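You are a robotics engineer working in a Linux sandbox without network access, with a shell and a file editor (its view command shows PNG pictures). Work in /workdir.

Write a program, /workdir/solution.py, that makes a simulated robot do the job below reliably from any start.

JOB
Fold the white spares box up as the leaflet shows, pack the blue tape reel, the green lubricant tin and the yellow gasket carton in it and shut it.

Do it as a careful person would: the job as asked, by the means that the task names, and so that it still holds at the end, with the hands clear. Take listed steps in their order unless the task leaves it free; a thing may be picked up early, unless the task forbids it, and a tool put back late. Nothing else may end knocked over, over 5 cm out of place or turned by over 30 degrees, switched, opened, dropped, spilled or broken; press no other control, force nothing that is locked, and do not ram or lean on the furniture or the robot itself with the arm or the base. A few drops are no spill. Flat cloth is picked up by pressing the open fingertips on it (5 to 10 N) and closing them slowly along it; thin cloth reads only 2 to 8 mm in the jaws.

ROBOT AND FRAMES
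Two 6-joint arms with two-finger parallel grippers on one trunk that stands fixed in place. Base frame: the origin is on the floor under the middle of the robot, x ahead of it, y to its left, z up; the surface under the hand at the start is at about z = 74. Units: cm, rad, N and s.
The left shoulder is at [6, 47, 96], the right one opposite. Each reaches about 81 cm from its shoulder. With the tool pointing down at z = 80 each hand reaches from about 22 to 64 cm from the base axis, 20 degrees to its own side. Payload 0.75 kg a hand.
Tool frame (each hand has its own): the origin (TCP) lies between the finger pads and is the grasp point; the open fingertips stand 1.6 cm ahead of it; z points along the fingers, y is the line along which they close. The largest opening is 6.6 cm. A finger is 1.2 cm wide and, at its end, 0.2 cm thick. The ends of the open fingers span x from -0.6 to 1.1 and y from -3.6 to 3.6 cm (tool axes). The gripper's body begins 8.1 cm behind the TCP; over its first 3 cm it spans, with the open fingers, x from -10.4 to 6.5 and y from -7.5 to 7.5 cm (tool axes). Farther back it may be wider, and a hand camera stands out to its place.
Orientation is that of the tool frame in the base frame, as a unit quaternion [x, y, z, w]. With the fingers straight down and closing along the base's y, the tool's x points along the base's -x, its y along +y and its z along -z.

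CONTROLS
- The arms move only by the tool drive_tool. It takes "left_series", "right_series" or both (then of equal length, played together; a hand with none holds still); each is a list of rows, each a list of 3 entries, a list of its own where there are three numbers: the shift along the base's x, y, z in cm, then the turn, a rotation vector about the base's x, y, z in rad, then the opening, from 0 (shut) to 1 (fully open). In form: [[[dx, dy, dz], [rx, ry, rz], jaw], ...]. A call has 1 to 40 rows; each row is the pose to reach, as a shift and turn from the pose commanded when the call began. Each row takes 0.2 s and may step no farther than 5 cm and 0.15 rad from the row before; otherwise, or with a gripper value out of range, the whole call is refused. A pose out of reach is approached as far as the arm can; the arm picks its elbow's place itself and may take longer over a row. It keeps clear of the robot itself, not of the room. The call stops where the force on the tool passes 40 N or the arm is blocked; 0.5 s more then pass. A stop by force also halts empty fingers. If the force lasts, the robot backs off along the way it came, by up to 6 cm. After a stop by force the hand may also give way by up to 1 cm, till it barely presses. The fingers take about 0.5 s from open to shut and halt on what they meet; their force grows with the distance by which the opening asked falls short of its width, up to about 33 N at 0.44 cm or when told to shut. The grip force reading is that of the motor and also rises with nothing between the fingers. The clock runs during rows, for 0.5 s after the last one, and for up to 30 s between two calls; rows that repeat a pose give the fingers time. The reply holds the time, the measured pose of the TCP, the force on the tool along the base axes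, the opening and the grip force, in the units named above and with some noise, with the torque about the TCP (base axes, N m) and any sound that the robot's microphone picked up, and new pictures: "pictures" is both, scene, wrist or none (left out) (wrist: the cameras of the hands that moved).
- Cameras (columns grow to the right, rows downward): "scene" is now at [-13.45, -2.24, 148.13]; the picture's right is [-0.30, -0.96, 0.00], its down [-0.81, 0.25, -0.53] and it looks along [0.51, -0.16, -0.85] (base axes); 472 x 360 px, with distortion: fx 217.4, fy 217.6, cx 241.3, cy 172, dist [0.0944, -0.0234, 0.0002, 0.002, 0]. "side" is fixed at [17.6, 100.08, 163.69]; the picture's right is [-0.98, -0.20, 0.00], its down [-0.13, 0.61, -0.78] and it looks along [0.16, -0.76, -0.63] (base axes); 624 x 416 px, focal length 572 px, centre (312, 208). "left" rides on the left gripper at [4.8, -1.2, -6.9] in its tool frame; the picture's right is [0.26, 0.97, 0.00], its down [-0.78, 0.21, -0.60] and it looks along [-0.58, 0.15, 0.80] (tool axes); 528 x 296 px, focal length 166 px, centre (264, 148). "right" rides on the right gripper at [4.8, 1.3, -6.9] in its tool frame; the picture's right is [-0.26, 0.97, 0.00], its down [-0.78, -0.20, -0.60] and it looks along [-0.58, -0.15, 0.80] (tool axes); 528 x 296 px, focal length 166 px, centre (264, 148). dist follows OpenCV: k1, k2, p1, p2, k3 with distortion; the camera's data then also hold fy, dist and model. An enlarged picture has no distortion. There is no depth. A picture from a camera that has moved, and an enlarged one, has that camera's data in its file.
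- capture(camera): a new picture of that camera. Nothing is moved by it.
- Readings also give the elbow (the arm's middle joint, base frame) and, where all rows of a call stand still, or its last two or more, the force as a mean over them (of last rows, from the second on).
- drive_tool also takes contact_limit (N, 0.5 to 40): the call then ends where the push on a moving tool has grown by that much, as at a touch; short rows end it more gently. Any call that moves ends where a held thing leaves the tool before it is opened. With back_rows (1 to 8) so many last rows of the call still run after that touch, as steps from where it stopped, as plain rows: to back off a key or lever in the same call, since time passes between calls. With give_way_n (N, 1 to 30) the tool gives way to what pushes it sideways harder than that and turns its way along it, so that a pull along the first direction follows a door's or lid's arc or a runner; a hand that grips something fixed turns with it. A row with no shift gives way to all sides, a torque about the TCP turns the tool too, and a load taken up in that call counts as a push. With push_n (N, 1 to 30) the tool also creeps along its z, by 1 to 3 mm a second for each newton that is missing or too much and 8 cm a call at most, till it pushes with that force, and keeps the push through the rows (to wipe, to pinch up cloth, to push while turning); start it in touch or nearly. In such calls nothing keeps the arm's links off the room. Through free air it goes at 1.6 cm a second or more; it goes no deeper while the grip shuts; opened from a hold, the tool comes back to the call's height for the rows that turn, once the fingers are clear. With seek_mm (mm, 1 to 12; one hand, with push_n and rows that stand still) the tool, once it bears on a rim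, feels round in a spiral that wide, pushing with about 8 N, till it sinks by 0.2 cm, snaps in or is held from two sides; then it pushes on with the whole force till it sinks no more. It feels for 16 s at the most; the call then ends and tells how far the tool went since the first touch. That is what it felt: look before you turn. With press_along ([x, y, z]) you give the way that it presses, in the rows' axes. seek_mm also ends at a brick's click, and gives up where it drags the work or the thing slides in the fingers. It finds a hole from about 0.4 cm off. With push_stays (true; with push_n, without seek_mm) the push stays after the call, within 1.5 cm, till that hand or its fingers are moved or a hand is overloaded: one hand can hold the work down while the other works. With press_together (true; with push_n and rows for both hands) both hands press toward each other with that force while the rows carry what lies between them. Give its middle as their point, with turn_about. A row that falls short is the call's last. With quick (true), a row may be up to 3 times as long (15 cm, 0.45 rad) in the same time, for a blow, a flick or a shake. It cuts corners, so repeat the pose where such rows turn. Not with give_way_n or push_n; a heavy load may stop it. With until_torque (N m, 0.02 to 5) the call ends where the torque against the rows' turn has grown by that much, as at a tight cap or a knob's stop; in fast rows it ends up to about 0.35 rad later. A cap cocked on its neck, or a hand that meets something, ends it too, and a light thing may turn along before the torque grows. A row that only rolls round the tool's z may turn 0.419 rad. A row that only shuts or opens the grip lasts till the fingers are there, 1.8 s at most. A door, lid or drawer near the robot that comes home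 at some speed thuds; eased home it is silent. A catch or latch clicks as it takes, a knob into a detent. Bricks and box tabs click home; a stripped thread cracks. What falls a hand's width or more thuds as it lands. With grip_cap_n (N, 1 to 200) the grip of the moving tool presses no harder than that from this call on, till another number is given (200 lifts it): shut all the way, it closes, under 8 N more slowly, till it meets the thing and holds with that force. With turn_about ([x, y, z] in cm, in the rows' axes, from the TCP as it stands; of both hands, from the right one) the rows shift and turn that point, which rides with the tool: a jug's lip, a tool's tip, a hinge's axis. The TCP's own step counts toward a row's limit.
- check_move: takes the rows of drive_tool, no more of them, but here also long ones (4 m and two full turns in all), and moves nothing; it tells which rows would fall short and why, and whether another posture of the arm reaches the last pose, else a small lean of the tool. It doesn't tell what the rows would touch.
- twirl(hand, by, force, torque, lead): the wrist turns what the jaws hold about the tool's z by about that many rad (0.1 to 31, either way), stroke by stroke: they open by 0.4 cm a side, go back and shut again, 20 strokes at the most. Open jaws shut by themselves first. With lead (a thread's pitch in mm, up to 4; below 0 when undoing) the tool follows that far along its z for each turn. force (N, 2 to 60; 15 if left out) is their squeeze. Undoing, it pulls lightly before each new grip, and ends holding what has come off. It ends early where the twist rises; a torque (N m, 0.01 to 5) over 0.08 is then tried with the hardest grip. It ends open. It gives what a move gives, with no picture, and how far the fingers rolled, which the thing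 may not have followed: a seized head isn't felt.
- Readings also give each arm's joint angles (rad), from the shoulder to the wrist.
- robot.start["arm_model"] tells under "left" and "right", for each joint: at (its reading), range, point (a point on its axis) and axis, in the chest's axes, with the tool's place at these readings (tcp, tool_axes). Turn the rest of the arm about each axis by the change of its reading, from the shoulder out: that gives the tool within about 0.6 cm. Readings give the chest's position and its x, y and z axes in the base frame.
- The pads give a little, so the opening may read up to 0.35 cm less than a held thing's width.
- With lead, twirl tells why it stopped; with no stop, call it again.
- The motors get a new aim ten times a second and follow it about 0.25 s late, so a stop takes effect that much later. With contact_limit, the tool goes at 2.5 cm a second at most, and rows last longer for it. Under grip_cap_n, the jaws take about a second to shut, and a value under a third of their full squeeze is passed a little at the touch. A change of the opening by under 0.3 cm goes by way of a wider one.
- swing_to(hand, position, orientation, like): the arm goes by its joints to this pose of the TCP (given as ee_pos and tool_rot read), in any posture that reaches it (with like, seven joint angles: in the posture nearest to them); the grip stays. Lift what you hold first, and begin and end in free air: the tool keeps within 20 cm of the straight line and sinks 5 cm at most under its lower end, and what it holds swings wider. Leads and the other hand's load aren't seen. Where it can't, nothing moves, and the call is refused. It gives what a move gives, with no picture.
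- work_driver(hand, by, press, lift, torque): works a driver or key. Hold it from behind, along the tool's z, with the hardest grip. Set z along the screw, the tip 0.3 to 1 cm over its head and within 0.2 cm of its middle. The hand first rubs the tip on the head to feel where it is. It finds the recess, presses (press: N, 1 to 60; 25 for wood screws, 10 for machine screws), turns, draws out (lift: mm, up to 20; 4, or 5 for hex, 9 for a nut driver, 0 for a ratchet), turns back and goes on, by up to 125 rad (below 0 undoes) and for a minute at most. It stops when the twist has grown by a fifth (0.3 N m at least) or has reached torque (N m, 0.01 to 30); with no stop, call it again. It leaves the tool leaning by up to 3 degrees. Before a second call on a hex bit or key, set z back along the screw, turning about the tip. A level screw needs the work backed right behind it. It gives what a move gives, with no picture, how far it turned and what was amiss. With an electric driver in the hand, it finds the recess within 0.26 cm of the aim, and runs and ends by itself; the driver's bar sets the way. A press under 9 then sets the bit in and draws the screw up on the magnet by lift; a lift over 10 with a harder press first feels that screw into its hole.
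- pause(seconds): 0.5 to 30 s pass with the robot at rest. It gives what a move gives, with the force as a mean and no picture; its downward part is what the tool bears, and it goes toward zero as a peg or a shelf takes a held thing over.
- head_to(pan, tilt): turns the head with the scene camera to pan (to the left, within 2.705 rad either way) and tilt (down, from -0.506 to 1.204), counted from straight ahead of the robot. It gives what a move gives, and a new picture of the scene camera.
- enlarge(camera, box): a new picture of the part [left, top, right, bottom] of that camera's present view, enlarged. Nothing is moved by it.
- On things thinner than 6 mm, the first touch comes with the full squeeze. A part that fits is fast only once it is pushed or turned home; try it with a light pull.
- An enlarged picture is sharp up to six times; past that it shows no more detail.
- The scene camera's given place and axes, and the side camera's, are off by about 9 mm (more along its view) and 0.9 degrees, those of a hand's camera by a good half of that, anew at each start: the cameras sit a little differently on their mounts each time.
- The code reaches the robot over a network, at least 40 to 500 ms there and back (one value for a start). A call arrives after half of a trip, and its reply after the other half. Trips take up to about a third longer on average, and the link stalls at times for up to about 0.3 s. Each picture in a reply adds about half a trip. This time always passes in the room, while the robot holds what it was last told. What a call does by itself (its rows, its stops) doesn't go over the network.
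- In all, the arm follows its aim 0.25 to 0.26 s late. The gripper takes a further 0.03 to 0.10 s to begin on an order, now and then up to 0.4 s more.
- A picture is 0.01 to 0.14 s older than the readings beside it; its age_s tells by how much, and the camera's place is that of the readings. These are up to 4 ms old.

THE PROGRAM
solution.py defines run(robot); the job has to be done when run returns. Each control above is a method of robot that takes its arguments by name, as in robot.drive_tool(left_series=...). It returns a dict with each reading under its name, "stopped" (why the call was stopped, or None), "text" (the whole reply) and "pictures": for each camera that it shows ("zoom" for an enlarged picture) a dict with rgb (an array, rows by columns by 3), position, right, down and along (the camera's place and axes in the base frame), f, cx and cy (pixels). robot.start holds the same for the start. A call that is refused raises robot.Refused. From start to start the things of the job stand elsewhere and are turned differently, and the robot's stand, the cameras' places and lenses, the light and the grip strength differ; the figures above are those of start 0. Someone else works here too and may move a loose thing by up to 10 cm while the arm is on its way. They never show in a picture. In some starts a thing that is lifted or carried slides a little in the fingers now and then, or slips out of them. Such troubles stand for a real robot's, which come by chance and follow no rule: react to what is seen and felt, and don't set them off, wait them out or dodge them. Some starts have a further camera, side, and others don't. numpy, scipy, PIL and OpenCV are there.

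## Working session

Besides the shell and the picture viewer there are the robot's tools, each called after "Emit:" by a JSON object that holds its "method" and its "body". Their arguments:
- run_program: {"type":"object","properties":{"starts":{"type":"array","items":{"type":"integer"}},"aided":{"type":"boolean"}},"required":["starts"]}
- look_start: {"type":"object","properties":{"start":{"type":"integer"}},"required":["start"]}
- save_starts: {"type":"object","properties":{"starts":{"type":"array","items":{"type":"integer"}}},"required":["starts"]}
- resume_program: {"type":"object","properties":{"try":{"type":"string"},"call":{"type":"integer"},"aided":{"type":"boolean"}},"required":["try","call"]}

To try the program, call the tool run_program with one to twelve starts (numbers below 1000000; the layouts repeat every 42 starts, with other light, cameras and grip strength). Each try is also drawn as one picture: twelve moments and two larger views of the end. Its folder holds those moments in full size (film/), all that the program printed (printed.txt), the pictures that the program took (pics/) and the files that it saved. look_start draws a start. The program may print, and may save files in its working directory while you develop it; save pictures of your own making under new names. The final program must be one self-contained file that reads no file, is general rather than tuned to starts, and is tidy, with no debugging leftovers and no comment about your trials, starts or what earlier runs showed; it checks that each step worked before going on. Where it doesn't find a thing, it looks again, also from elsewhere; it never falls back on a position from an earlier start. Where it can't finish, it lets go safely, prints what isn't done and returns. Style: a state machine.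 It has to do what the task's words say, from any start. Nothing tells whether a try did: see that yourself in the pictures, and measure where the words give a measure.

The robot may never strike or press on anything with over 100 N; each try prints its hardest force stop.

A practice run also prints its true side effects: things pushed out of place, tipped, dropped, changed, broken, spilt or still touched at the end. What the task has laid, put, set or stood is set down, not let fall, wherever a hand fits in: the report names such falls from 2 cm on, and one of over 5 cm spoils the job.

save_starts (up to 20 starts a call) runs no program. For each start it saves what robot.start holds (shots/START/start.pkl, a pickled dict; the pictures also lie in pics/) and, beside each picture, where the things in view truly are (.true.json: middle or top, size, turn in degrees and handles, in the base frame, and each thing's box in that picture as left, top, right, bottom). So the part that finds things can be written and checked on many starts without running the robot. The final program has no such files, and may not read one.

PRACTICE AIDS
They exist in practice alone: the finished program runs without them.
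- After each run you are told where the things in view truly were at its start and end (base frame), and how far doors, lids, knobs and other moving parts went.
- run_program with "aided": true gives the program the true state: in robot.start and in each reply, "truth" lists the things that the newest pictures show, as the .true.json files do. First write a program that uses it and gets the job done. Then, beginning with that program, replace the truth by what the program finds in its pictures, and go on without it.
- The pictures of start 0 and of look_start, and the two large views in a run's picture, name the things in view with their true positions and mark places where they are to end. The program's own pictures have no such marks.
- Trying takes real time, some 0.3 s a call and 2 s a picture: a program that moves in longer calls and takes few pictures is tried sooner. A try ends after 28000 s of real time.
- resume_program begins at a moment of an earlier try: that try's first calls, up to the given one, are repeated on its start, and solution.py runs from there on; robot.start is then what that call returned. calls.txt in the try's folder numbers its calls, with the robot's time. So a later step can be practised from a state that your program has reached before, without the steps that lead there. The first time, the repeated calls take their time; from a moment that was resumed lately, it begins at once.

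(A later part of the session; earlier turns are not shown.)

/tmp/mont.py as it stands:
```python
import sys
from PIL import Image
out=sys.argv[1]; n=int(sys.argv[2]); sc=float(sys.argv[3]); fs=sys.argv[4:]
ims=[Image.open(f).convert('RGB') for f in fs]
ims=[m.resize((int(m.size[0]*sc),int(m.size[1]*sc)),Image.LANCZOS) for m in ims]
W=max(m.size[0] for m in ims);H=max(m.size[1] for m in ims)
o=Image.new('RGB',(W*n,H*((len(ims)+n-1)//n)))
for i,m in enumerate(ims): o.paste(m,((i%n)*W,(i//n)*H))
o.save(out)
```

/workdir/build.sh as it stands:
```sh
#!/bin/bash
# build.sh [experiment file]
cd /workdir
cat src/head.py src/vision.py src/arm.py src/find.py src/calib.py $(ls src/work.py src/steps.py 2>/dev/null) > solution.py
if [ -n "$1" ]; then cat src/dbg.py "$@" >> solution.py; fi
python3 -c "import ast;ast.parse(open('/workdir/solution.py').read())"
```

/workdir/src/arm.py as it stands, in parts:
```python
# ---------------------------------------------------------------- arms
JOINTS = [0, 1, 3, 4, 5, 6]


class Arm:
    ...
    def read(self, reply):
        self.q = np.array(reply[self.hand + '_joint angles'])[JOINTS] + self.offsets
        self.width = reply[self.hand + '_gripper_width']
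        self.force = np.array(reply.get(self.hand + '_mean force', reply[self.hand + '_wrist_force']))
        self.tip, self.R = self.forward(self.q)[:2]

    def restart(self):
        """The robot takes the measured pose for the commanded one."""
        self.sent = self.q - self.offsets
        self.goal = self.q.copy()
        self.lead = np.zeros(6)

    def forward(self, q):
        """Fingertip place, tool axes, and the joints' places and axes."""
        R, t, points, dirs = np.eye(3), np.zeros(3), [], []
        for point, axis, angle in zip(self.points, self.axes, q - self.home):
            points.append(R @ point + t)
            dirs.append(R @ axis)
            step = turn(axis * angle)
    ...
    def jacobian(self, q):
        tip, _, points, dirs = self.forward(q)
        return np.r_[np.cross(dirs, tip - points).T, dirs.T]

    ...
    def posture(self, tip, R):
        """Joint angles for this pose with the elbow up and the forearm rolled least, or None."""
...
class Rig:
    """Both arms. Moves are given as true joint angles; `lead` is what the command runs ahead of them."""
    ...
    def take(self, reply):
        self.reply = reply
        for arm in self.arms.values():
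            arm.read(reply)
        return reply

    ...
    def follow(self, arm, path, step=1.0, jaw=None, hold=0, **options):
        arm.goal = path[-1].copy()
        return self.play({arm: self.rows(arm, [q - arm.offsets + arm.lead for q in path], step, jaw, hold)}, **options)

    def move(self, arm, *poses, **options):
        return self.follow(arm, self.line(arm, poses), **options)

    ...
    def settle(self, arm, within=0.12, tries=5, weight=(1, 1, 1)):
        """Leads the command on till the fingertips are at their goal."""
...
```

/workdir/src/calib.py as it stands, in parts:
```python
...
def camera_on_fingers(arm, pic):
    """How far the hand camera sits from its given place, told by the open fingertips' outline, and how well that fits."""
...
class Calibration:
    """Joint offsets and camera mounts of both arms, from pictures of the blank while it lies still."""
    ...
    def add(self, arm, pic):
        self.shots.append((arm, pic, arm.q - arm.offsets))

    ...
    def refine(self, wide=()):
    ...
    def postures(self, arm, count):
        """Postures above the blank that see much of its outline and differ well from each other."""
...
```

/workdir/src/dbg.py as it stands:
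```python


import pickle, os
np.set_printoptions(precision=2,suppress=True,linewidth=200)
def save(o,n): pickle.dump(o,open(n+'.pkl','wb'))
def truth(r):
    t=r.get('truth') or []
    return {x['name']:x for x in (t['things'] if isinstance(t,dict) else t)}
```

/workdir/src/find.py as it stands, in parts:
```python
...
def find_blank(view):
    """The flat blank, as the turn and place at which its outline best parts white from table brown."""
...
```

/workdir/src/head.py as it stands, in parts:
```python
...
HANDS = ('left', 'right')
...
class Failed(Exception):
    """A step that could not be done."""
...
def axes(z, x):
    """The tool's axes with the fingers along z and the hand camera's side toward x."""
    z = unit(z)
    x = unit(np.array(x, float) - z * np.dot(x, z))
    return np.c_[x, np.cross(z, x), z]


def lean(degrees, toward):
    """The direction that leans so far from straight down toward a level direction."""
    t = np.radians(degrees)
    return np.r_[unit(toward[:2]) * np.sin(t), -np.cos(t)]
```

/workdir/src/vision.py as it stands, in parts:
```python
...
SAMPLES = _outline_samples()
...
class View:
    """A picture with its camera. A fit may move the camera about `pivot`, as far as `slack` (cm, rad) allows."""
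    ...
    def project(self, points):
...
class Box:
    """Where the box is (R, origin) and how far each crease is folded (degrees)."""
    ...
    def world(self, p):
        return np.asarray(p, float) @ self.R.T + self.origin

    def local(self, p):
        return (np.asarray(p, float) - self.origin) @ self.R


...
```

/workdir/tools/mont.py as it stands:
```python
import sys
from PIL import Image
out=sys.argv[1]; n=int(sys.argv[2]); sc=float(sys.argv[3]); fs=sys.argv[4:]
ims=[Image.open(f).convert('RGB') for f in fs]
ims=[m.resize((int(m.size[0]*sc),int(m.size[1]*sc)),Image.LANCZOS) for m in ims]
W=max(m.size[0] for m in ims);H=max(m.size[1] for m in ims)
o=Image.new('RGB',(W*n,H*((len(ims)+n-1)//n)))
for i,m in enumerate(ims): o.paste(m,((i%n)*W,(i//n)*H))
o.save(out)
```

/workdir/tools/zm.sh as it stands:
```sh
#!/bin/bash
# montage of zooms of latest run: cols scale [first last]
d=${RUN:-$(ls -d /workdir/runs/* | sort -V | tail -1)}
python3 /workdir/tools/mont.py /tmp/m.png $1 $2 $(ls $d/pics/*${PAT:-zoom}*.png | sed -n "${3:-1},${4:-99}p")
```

```bash
cd /workdir; python3 - <<'E'
s=open('src/arm.py').read()
s=s.replace("JOINTS = [0, 1, 3, 4, 5, 6]\n","JOINTS = [0, 1, 3, 4, 5, 6]\nSTIFFNESS = np.array([43, 265, 227, 10.4, 37, 10.4]) * 100      # of the joints, N cm / rad\n")
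s=s.replace("""        self.lead = np.zeros(6)

    def forward""","""        self.lead = np.zeros(6)
        self.push = np.zeros(3)

    def command(self, q):
        \"\"\"The joint angles to command, so that the fingertips are at the true posture q and push as asked.\"\"\"
        return q - self.offsets + self.lead + self.jacobian(q)[:3].T @ self.push / STIFFNESS

    def forward""")
s=s.replace("[q - arm.offsets + arm.lead for q in path]","[arm.command(q) for q in path]")
s+='''
    def bear(self, arm, force, **options):
        """Lets the fingertips push with this force where they are."""
        arm.push = np.array(force, float)
        return self.follow(arm, [arm.goal], **options)
'''
open('src/arm.py','w').write(s)
E
cat > src/work.py <<'E'


# ---------------------------------------------------------------- working at the box
DOWN = axes([0, 0, -1], [-1, 0, 0])


class Bench:
    """The robot together with what it knows of the box. Places are in the box frame unless named otherwise."""

    def __init__(self, robot):
        self.robot = robot
        self.rig = Rig(robot)
        self.left, self.right = (self.rig.arms[h] for h in HANDS)
        self.box = self.cal = self.scene = None

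    def park(self, arm):
        side = 1 if arm is self.left else -1
        arm.push, arm.lead = np.zeros(3), np.zeros(6)
        self.rig.follow(arm, [arm.posture(np.array([30, side * 42, 102.0]), DOWN)], step=3.5, jaw=1)

    def enlarge(self, points, margin=10):
        px = self.scene.project(points)
        size = np.array(self.scene.rgb.shape[1::-1])
        low, high = np.clip(px.min(0) - margin, 0, size - 20), np.clip(px.max(0) + margin, 20, size)
        return self.robot.enlarge(camera='scene', box=[int(v) for v in (*low, *high)])['pictures']['zoom']

    def calibrate(self):
        rig = self.rig
        for arm in rig.arms.values():
            self.park(arm)
        self.scene = View(rig.take(self.robot.head_to(pan=0.25, tilt=0.95))['pictures']['scene'])
        self.box, score = find_blank(self.scene)
        outline = np.c_[SAMPLES[:, 1:3], np.zeros(len(SAMPLES))]
        self.cal = cal = Calibration(rig, self.box, self.enlarge(self.box.world(outline)))
        cal.refine([0])
        for arm in rig.arms.values():
            mounts = []
            for q in cal.postures(arm, 5):
                rig.follow(arm, [q], step=3.5, hold=1, pictures='wrist')
                cal.add(arm, rig.reply['pictures'][arm.hand])
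                if len(mounts) < 2:
                    pic = self.robot.enlarge(camera=arm.hand, box=[164, 60, 364, 172])['pictures']['zoom']
                    mount, share = camera_on_fingers(arm, pic)
                    if share > 0.85:
                        mounts.append(mount)
                        cal.fingers[arm.hand] = np.mean(mounts, 0)
                cal.refine([len(cal.shots) - 1])
            self.park(arm)
        print(cal.refine())

    # -- poses in the box frame
    def pose(self, tip, R=None):
        return self.box.world(tip), None if R is None else self.box.R @ R

    def tip(self, arm):
        return self.box.local(arm.tip)

    def go(self, arm, *tips, R=None, **options):
        return self.rig.move(arm, *[self.pose(tip, R) for tip in tips], **options)

    def fly(self, arm, tip, R, jaw=None):
        """Goes by the joints to a pose in free air."""
        q = arm.posture(*self.pose(tip, R))
        if q is None:
            raise Failed(f'the {arm.hand} hand cannot reach {np.round(tip, 1)} of the box')
        arm.push, arm.lead = np.zeros(3), np.zeros(6)
        self.rig.follow(arm, [q], step=3.5, jaw=jaw)

    def bear(self, arm, force, **options):
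        return self.rig.bear(arm, self.box.R @ np.array(force, float), **options)
E
cat >> src/dbg.py <<'E'
class Dev(Bench):
    def setup(s):
        key='/workdir/cache/'+'_'.join(str(v) for v in s.robot.start['right_ee_pos'])+'.pkl'
        s.cams=dict(s.robot.start['pictures']); s.T={}; s.now={}
        if not os.path.exists(key):
            s.calibrate()
            pickle.dump(([(a.offsets,a.mount) for a in (s.left,s.right)],s.cal.scene,s.box.origin,s.box.yaw,s.cal.fingers),open(key,'wb'))
        else:
            A,sc,o,yaw,fi=pickle.load(open(key,'rb'))
            for a,(off,m) in zip((s.left,s.right),A): a.offsets,a.mount=off,m; a.read(s.robot.start); a.restart()
            s.scene=View(s.rig.take(s.robot.head_to(pan=0.25,tilt=0.95))['pictures']['scene'])
            s.box=Box(o,yaw); s.cal=Calibration(s.rig,s.box,None); s.cal.scene=sc; s.cal.fingers=fi
        print('box',s.box.origin,np.degrees(s.box.yaw).round(1))
    def log(s,a,m=''):
        print(m,a.hand[0],'tip',s.tip(a),'goal',s.box.local(a.forward(a.goal)[0]),'F',(s.box.R.T@a.force).round(0),'w',a.width,(s.rig.reply['stopped'] or '')[:70],[l for l in s.rig.reply['text'].split('\n') if 'sound' in l or 'hear' in l] or '')
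    def see(s,at=(0,0,2),rad=16,cam='side'):
        v=View(s.cams[cam]) if cam=='side' else s.scene
        P=s.box.world(at); q=v.project(P); w=v.f[0]*rad/((P-v.eye)@v.R[:,2]); H,W=v.rgb.shape[:2]; h=w*H/W
        x=np.clip(q[0],w,W-w); y=np.clip(q[1],h,H-h)
        r=s.robot.enlarge(camera=cam,box=[int(x-w),int(y-h),int(x+w),int(y+h)]); s.tell(r); return r
    def tell(s,r):
        T=truth(r); s.T.update(T); b=T.get('white spares box')
        now={SHORT[n[17:]]:t['now'] for n,t in T.items() if 'now' in t and 'spares' in n}; s.now.update(now)
        if T: print('   see',b and (b['centre'],b['yaw'],b['tilt']),{k:round(v) for k,v in now.items() if abs(v)>0.6})
SHORT={'back wall':'back','left back ear':'earBL','right back ear':'earBR','left front ear':'earFL','right front ear':'earFR','left side':'sideL','right side':'sideR','lid':'lid','left lid wing':'wingL','right lid wing':'wingR','front wall':'front','wall top':'top','inner wall':'inner','lid flap':'flap'}
E
mkdir -p cache; cat > /tmp/e.py <<'E'
def run(robot):
    b=Dev(robot); b.setup(); rig=b.rig; L,Rr=b.left,b.right
    b.fly(Rr,[3,0,7],axes(lean(25,[-1,0]),[0,-1,0]),jaw=0); b.go(Rr,[3,0,1.0]); rig.settle(Rr); b.log(Rr)
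    b.go(Rr,[3,0,0.3]); b.bear(Rr,[0,0,-18]); b.log(Rr)
    b.fly(L,[-15,0,7],axes(lean(20,[1,0]),[0,-1,0]),jaw=0); b.go(L,[-15,0,1.0]); rig.settle(L); b.log(L)
    b.go(L,[-15,0,0.1]); b.bear(L,[0,0,-3]); b.log(L); b.see((-11,0,1),8)
    b.go(L,[-13.6,0,0.0],step=.5); b.log(L)
    b.bear(L,[6,0,-2]); b.log(L); b.see((-11,0,1),8)
    b.bear(L,[6,0,0]); b.log(L)
    for th in (8,16,30,45):
        t=np.radians(th); b.go(L,[-9.15-4.5*np.cos(t),0,4.5*np.sin(t)],step=.3); b.log(L); b.see((-11,0,1),8)
E
./build.sh /tmp/e.py
```

```text
(no output)
```

Emit:
{"method": "run_program", "body": {"starts": [31], "aided": true}}

```text
start 31: the program ran to its end; ended at 124 s after 44 calls; force stops 1, the hardest at 40 N; side effects: spares box is still touched; picture: runs/011_start31/film.png
truly, at the start (base frame, cm): white spares box middle [33.6, -0.5, 74.1], turned -74.0 degrees; blue tape reel middle [49.9, -18.2, 74.8], turned -95.0 degrees; white spares box inside top [33.7, -0.5, 74.3], turned -74.0 degrees; green lubricant tin middle [34.8, -20.5, 74.9], turned -124.0 degrees; yellow gasket carton middle [58.3, -18.8, 74.9], turned 120.0 degrees; black diffuser middle [36.1, -34.2, 75.2], turned -90.0 degrees; black diffuser middle [27.3, -34.2, 75.2], turned -90.0 degrees; black diffuser middle [44.9, -34.2, 75.2], turned -90.0 degrees; white spares box back wall middle [41.3, 1.8, 74.1], turned to -0.0 degrees (shut 90.0, open 0.0); white spares box left side middle [30.4, 10.3, 74.1], turned to 0.0 degrees (shut 90.0, open 0.0); white spares box left back ear middle [38.1, 12.6, 74.1], turned to 0.0 degrees (shut 90.0, open 0.0); cream impeller middle [36.1, -43.0, 75.0], turned -73.0 degrees; white spares box front wall middle [25.8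, -2.8, 74.1], turned to -0.0 degrees (shut 90.0, open 0.0); white spares box left front ear middle [22.4, 8.0, 74.1], turned to -0.0 degrees (shut 90.0, open 0.0); white spares box wall top middle [23.4, -3.5, 74.1], turned to -0.0 degrees (shut 90.0, open 0.0); cream impeller middle [27.3, -43.0, 75.0], turned -90.0 degrees
truly, at the end (base frame, cm): white spares box middle [33.6, -0.6, 74.1], turned -74.0 degrees; blue tape reel middle [49.9, -18.2, 74.8], turned -95.0 degrees; white spares box inside top [33.7, -0.5, 74.3], turned -74.0 degrees; green lubricant tin middle [34.8, -20.5, 74.9], turned -124.0 degrees; yellow gasket carton middle [58.3, -18.8, 74.9], turned 120.0 degrees; white spares box left side middle [30.4, 10.3, 74.2], turned to 0.0 degrees (shut 90.0, open 0.0); white spares box right side middle [36.8, -11.4, 74.2], turned to 0.1 degrees (shut 90.0, open 0.0); white spares box back wall middle [41.3, 1.7, 74.2], turned to 0.0 degrees (shut 90.0, open 0.0); white spares box left back ear middle [38.1, 12.5, 74.2], turned to 0.0 degrees (shut 90.0, open 0.0); white spares box front wall middle [25.8, -2.9, 74.2], turned to 0.0 degrees (shut 90.0, open 0.0); white spares box left front ear middle [22.4, 7.9, 74.2], turned to 0.0 degrees (shut 90.0, open 0.0); white spares box right back ear middle [44.4, -9.2, 74.2], turned to 0.1 degrees (shut 90.0, open 0.0); white spares box wall top middle [23.4, -3.6, 74.2], turned to -0.0 degrees (shut 90.0, open 0.0); white spares box right front ear middle [28.8, -13.8, 74.2], turned to 0.0 degrees (shut 90.0, open 0.0); white spares box inner wall middle [21.1, -4.3, 74.2], turned to -0.0 degrees (shut 90.0, open 0.0); white spares box lid middle [48.6, 3.8, 74.2], turned to -0.0 degrees (shut 90.0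, open 0.0)
truly, parts that move: white spares box back wall turns from 90 (shut) to 0 (open) degrees: -0 at the start, -0 to 0.1 on the way, 0 at the end; white spares box left side turns from 90 (shut) to 0 (open) degrees: 0 at the start, 0 to 0 on the way, 0 at the end; white spares box left back ear turns from 90 (shut) to 0 (open) degrees: 0 at the start, 0 to 0 on the way, 0 at the end; white spares box front wall turns from 90 (shut) to 0 (open) degrees: -0 at the start, -0 to -0 on the way, 0 at the end; white spares box left front ear turns from 90 (shut) to 0 (open) degrees: -0 at the start, -0 to -0 on the way, 0 at the end; white spares box wall top turns from 90 (shut) to 0 (open) degrees: -0 at the start, -0 to -0 on the way, -0 at the end; white spares box right front ear turns from 90 (shut) to 0 (open) degrees: -0 at the start, -0 to -0 on the way, 0 at the end; white spares box left lid wing turns from 90 (shut) to 0 (open) degrees: 0 at the start, 0 to 0 on the way, 0 at the end
([0.98, 0.75, 0.99, 0.9, 0.83, 0.98, 0.93, 0.83, 0.9, 0.95, 0.98], array([0., 2., 2., 3., 1., 1., 1., 1., 0., 1., 1.]))
box [33.97 -0.71 74.07] -74.4
 r tip [ 2.99 -0.    1.04] goal [ 3. -0.  1.] F [-0.  2.  2.] w 0.0  
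 r tip [ 3.12 -0.15  0.22] goal [ 3.  -0.   0.3] F [-5.  0. 22.] w 0.0  
 l tip [-15.09  -0.04   0.94] goal [-15.  -0.   1.] F [-2.  1.  2.] w 0.03  
 l tip [-15.14   0.    -0.03] goal [-15.   -0.    0.1] F [-1.  1.  7.] w 0.03  
   see ([33.6, -0.6, 74.1], -74.0, 0) {}
 l tip [-15.06  -0.01  -0.04] goal [-13.6   0.   -0. ] F [-26.  -4.  30.] w 0.03  
 l tip [-14.66  -0.05   0.13] goal [-14.66  -0.05   0.13] F [ 2. -0.  1.] w 0.03 stopped in row 1 (left hand): the force on the tool passed its limit a 
   see ([33.6, -0.6, 74.1], -74.0, 0) {}
 l tip [-14.18  -0.19   0.25] goal [-14.66  -0.05   0.13] F [1. 1. 0.] w 0.03  
 l tip [-13.24   0.01   0.84] goal [-13.61  -0.     0.63] F [-3. -1. -2.] w 0.03  
   see ([33.6, -0.6, 74.1], -74.0, 0) {}
 l tip [-13.29  -0.23   0.85] goal [-13.49   0.01   1.24] F [-1.  2. -4.] w 0.03  
   see ([33.6, -0.6, 74.1], -74.0, 0) {}
 l tip [-12.76  -0.42   1.82] goal [-13.05  -0.     2.25] F [-0. -0. -4.] w 0.03  
   see ([33.6, -0.6, 74.1], -74.0, 0) {}
 l tip [-12.09  -0.31   2.76] goal [-12.33  -0.     3.18] F [-0.  1. -4.] w 0.03  
   see ([33.6, -0.6, 74.1], -74.0, 0) {}
```

```bash
cd /workdir; ls cache; tools/zm.sh 3 0.8 6
```

```text
35.35_-31.07_99.8.pkl
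```

View /tmp/m.png

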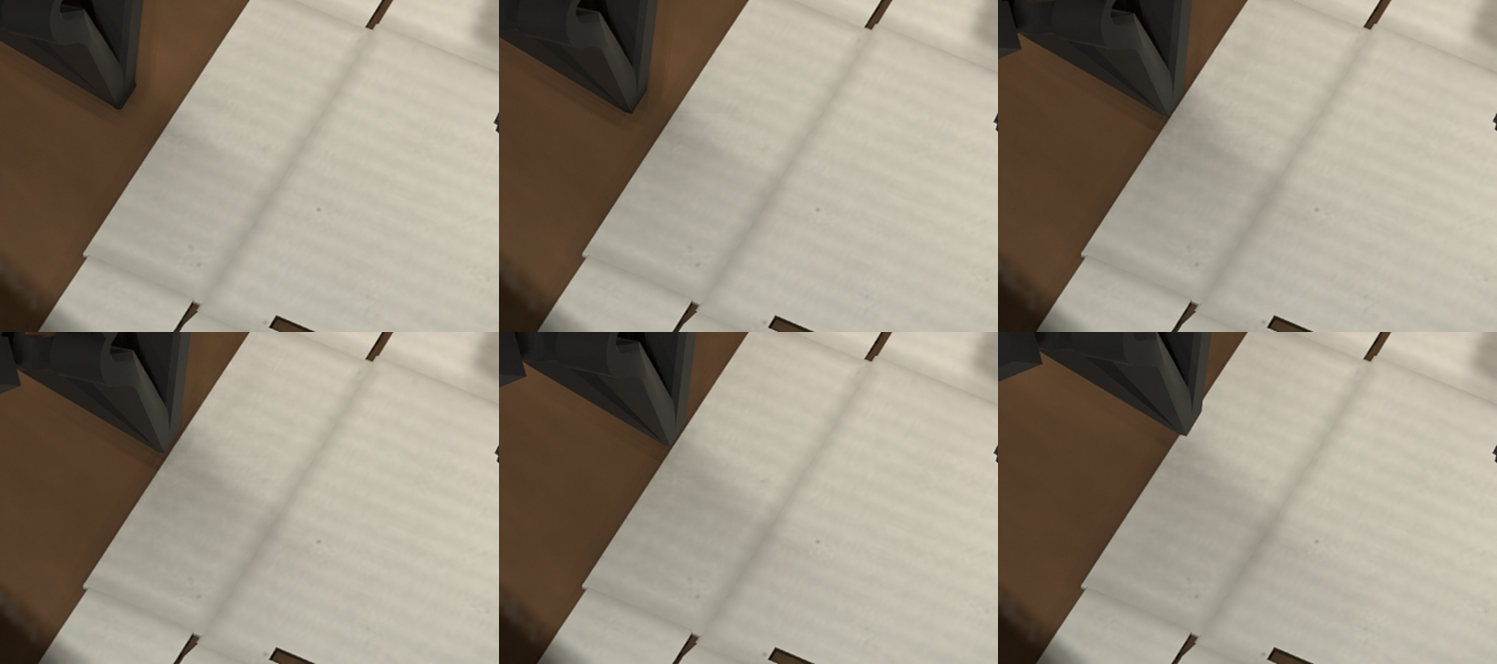

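```bash
cd /workdir; ls; wc -l src/*.py; cat build.sh; cat src/head.py src/arm.py
```

```text
build.sh
cache
pics
runs
shots
solution.py
src
start0
tools
  195 src/arm.py
   42 src/base0.py
  140 src/calib.py
   33 src/dbg.py
   33 src/exp0.py
   35 src/find.py
   17 src/geom0.py
   41 src/head.py
   27 src/kin0.py
  285 src/vision.py
   70 src/work.py
  918 total
#!/bin/bash
# build.sh [experiment file]
cd /workdir
cat src/head.py src/vision.py src/arm.py src/find.py src/calib.py $(ls src/work.py src/steps.py 2>/dev/null) > solution.py
if [ -n "$1" ]; then cat src/dbg.py "$@" >> solution.py; fi
python3 -c "import ast;ast.parse(open('/workdir/solution.py').read())"
"""Folds the white spares box, packs three things in it and shuts it. Units: cm, degrees for creases, else rad."""
import cv2
import numpy as np
from scipy.spatial.transform import Rotation as Rot

TABLE = 74.0
HANDS = ('left', 'right')
TIP = np.array([0.3, 0.0, 1.6])      # the middle of the fingertips, from the TCP in tool axes
OPENING = 6.6


class Failed(Exception):
    """A step that could not be done."""


def turn(rotvec):
    return cv2.Rodrigues(np.array(rotvec, float))[0]


def rotvec(R):
    return Rot.from_matrix(R).as_rotvec()


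def unit(v):
    v = np.array(v, float)
    return v / np.linalg.norm(v)


def axes(z, x):
    """The tool's axes with the fingers along z and the hand camera's side toward x."""
    z = unit(z)
    x = unit(np.array(x, float) - z * np.dot(x, z))
    return np.c_[x, np.cross(z, x), z]


def lean(degrees, toward):
    """The direction that leans so far from straight down toward a level direction."""
    t = np.radians(degrees)
    return np.r_[unit(toward[:2]) * np.sin(t), -np.cos(t)]




# ---------------------------------------------------------------- arms
JOINTS = [0, 1, 3, 4, 5, 6]
STIFFNESS = np.array([43, 265, 227, 10.4, 37, 10.4]) * 100      # of the joints, N cm / rad


class Arm:
    """One arm: its kinematics, what was last commanded, and how its readings differ from the truth."""

    def __init__(self, start, hand):
        model = start['arm_model'][hand]
        chest, origin = np.array(start['chest axes']).T, np.array(start['chest position'])
        self.hand = hand
        self.home = np.array(model['at'])[JOINTS]
        self.limits = np.array(model['range'])[JOINTS] + [0.04, -0.04]
        self.points = np.array(model['point'])[JOINTS] @ chest.T + origin
        self.axes = np.array([unit(chest @ a) for a in np.array(model['axis'])[JOINTS]])
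        self.R0 = Rot.from_matrix(chest @ np.array(model['tool_axes']).T).as_matrix()
        self.p0 = chest @ model['tcp'] + origin + self.R0 @ TIP
        self.offsets = np.zeros(6)      # true joint angles less their readings
        self.mount = np.zeros(6)        # true hand camera less its given place, in tool axes
        self.read(start)
        self.jaw = min(1.0, self.width / OPENING)
        self.restart()

    def read(self, reply):
        self.q = np.array(reply[self.hand + '_joint angles'])[JOINTS] + self.offsets
        self.width = reply[self.hand + '_gripper_width']
        self.force = np.array(reply.get(self.hand + '_mean force', reply[self.hand + '_wrist_force']))
        self.tip, self.R = self.forward(self.q)[:2]

    def restart(self):
        """The robot takes the measured pose for the commanded one."""
        self.sent = self.q - self.offsets
        self.goal = self.q.copy()
        self.lead = np.zeros(6)
        self.push = np.zeros(3)

    def command(self, q):
        """The joint angles to command, so that the fingertips are at the true posture q and push as asked."""
        return q - self.offsets + self.lead + self.jacobian(q)[:3].T @ self.push / STIFFNESS

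    def forward(self, q):
        """Fingertip place, tool axes, and the joints' places and axes."""
        R, t, points, dirs = np.eye(3), np.zeros(3), [], []
        for point, axis, angle in zip(self.points, self.axes, q - self.home):
            points.append(R @ point + t)
            dirs.append(R @ axis)
            step = turn(axis * angle)
            t, R = t + R @ (point - step @ point), R @ step
        return R @ self.p0 + t, R @ self.R0, np.array(points), np.array(dirs)

    def jacobian(self, q):
        tip, _, points, dirs = self.forward(q)
        return np.r_[np.cross(dirs, tip - points).T, dirs.T]

    def solve(self, tip, R, seed):
        """Joint angles near the seed for this pose, or None."""
        q = np.array(seed, float)
        for _ in range(50):
            p, S, points, dirs = self.forward(q)
            error = np.r_[tip - p, 20 * rotvec(R @ S.T)]
            if np.linalg.norm(error) < 0.02:
                return q
            J = np.r_[np.cross(dirs, p - points).T, 20 * dirs.T]
            step = np.linalg.solve(J.T @ J + 0.5 * np.eye(6), J.T @ error)
            q = np.clip(q + step * min(1, 0.4 / np.abs(step).max()), *self.limits.T)
        return None

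    def posture(self, tip, R):
        """Joint angles for this pose with the elbow up and the forearm rolled least, or None."""
        wrist = tip - R[:, 2] * np.linalg.norm(self.p0 - self.points[4]) - self.points[1]
        if np.linalg.norm(wrist) > 60.0:
            return None
        was = self.points[4] - self.points[1]
        seed = np.array([0, 0.6, 1.3, 0, 1.0, 0])
        seed[0] = self.home[0] + self.axes[0, 2] * (np.arctan2(wrist[1], wrist[0]) - np.arctan2(was[1], was[0]))
        S, dirs = self.forward(seed)[1::2]
        x = S.T @ R[:, 0]
        seed[5] = np.clip(np.arctan2(x[1], x[0]) * np.sign(dirs[5] @ S[:, 2]), -2.9, 2.9)
        return self.solve(tip, R, seed)

    def finger(self, side):
        """The tip of the finger on the tool's +y (1) or -y (-1) side."""
        return self.tip + side * self.width / 2 * self.R[:, 1]

    def view(self, pic, q=None, slack=(0.12, 0.005), offsets=None):
        """The hand camera's picture, placed where the camera truly is."""
        q = self.q if q is None else q
        tip, R = self.forward(q)[:2]
        read_tip, read_R = self.forward(q - self.offsets)[:2]
        view = View(pic, slack, tip)
        mount = turn(self.mount[3:])
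        view.R = R @ mount @ read_R.T @ view.R
        view.eye = tip + R @ (self.mount[:3] + mount @ read_R.T @ (view.eye - read_tip))
        return view


class Rig:
    """Both arms. Moves are given as true joint angles; `lead` is what the command runs ahead of them."""

    def __init__(self, robot):
        self.robot = robot
        self.arms = {hand: Arm(robot.start, hand) for hand in HANDS}
        self.reply = robot.start

    def take(self, reply):
        self.reply = reply
        for arm in self.arms.values():
            arm.read(reply)
        return reply

    def play(self, series, **options):
        """Plays {arm: [(joint angles to command, jaw), ...]}; returns why it was stopped, or None."""
        count = max(len(rows) for rows in series.values())
        for first in range(0, count, 40):
            for arm, rows in series.items():
                rows = (rows + rows[-1:] * count)[first:min(first + 40, count)]
                tip0, R0 = arm.forward(arm.sent)[:2]
                out = []
                for q, jaw in rows:
                    tip, R = arm.forward(q)[:2]
                    shift = tip - tip0 - (R - R0) @ TIP
                    out.append([shift.tolist(), rotvec(R @ R0.T).tolist(), float(np.clip(jaw, 0, 1))])
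                options[arm.hand + '_series'] = out
                arm.sent, arm.jaw = rows[-1][0].copy(), rows[-1][1]
            stopped = self.take(self.robot.drive_tool(**options))['stopped']
            if stopped:
                for arm in series:
                    arm.restart()
                return stopped
        return None

    def rows(self, arm, waypoints, step=1.0, jaw=None, hold=0):
        """Rows through commanded joint angles, none longer than `step`."""
        rows, q0 = [], arm.sent
        for q in waypoints:
            (p0, R0), (p1, R1) = arm.forward(q0)[:2], arm.forward(q)[:2]
            n = max(np.linalg.norm(p1 - p0) / step, np.linalg.norm(rotvec(R1 @ R0.T)) / min(0.1, 0.06 * step),
                    np.abs(q - q0).max() / min(0.09, 0.06 * step), 1)
            n = int(np.ceil(n))
            rows += [q0 + (q - q0) * i / n for i in range(1, n + 1)]
            q0 = q
        rows += rows[-1:] * hold
        return [(q, arm.jaw if jaw is None else jaw) for q in rows]

    def line(self, arm, poses, seed=None):
        """True joint angles along straight lines through these (tip, R); R may be None to keep it."""
        q = arm.goal if seed is None else seed
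        out = []
        for tip, R in poses:
            p0, R0 = arm.forward(q)[:2]
            R = R0 if R is None else R
            spin = rotvec(R @ R0.T)
            n = int(np.ceil(max(np.linalg.norm(tip - p0) / 2.0, np.linalg.norm(spin) / 0.1, 1)))
            for i in range(1, n + 1):
                q = arm.solve(p0 + (tip - p0) * i / n, turn(spin * i / n) @ R0, q)
                if q is None:
                    raise Failed(f'the {arm.hand} hand cannot reach {np.round(tip, 1)}')
                out.append(q)
        return out

    def follow(self, arm, path, step=1.0, jaw=None, hold=0, **options):
        arm.goal = path[-1].copy()
        return self.play({arm: self.rows(arm, [arm.command(q) for q in path], step, jaw, hold)}, **options)

    def move(self, arm, *poses, **options):
        return self.follow(arm, self.line(arm, poses), **options)

    def shift(self, arm, by, **options):
        return self.move(arm, (arm.forward(arm.goal)[0] + by, None), **options)

    def settle(self, arm, within=0.12, tries=5, weight=(1, 1, 1)):
        """Leads the command on till the fingertips are at their goal."""
        for _ in range(tries):
            tip, R = arm.forward(arm.goal)[:2]
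            error = (tip - arm.tip) * weight
            if np.linalg.norm(error) < within:
                return True
            spin = rotvec(R @ arm.R.T)
            spin *= 0.5 * (np.linalg.norm(spin) > 0.02)
            J = arm.jacobian(arm.q) * np.repeat([1, 20], 3)[:, None]
            arm.lead += np.linalg.solve(J.T @ J + 2 * np.eye(6), J.T @ np.r_[0.85 * error, 20 * spin])
            arm.lead = np.clip(arm.lead, -0.15, 0.15)
            self.follow(arm, [arm.goal])
        return False

    def grip(self, arm, jaw, hold=2, **options):
        return self.follow(arm, [arm.goal], jaw=jaw, hold=hold, **options)

    def bear(self, arm, force, **options):
        """Lets the fingertips push with this force where they are."""
        arm.push = np.array(force, float)
        return self.follow(arm, [arm.goal], **options)
```

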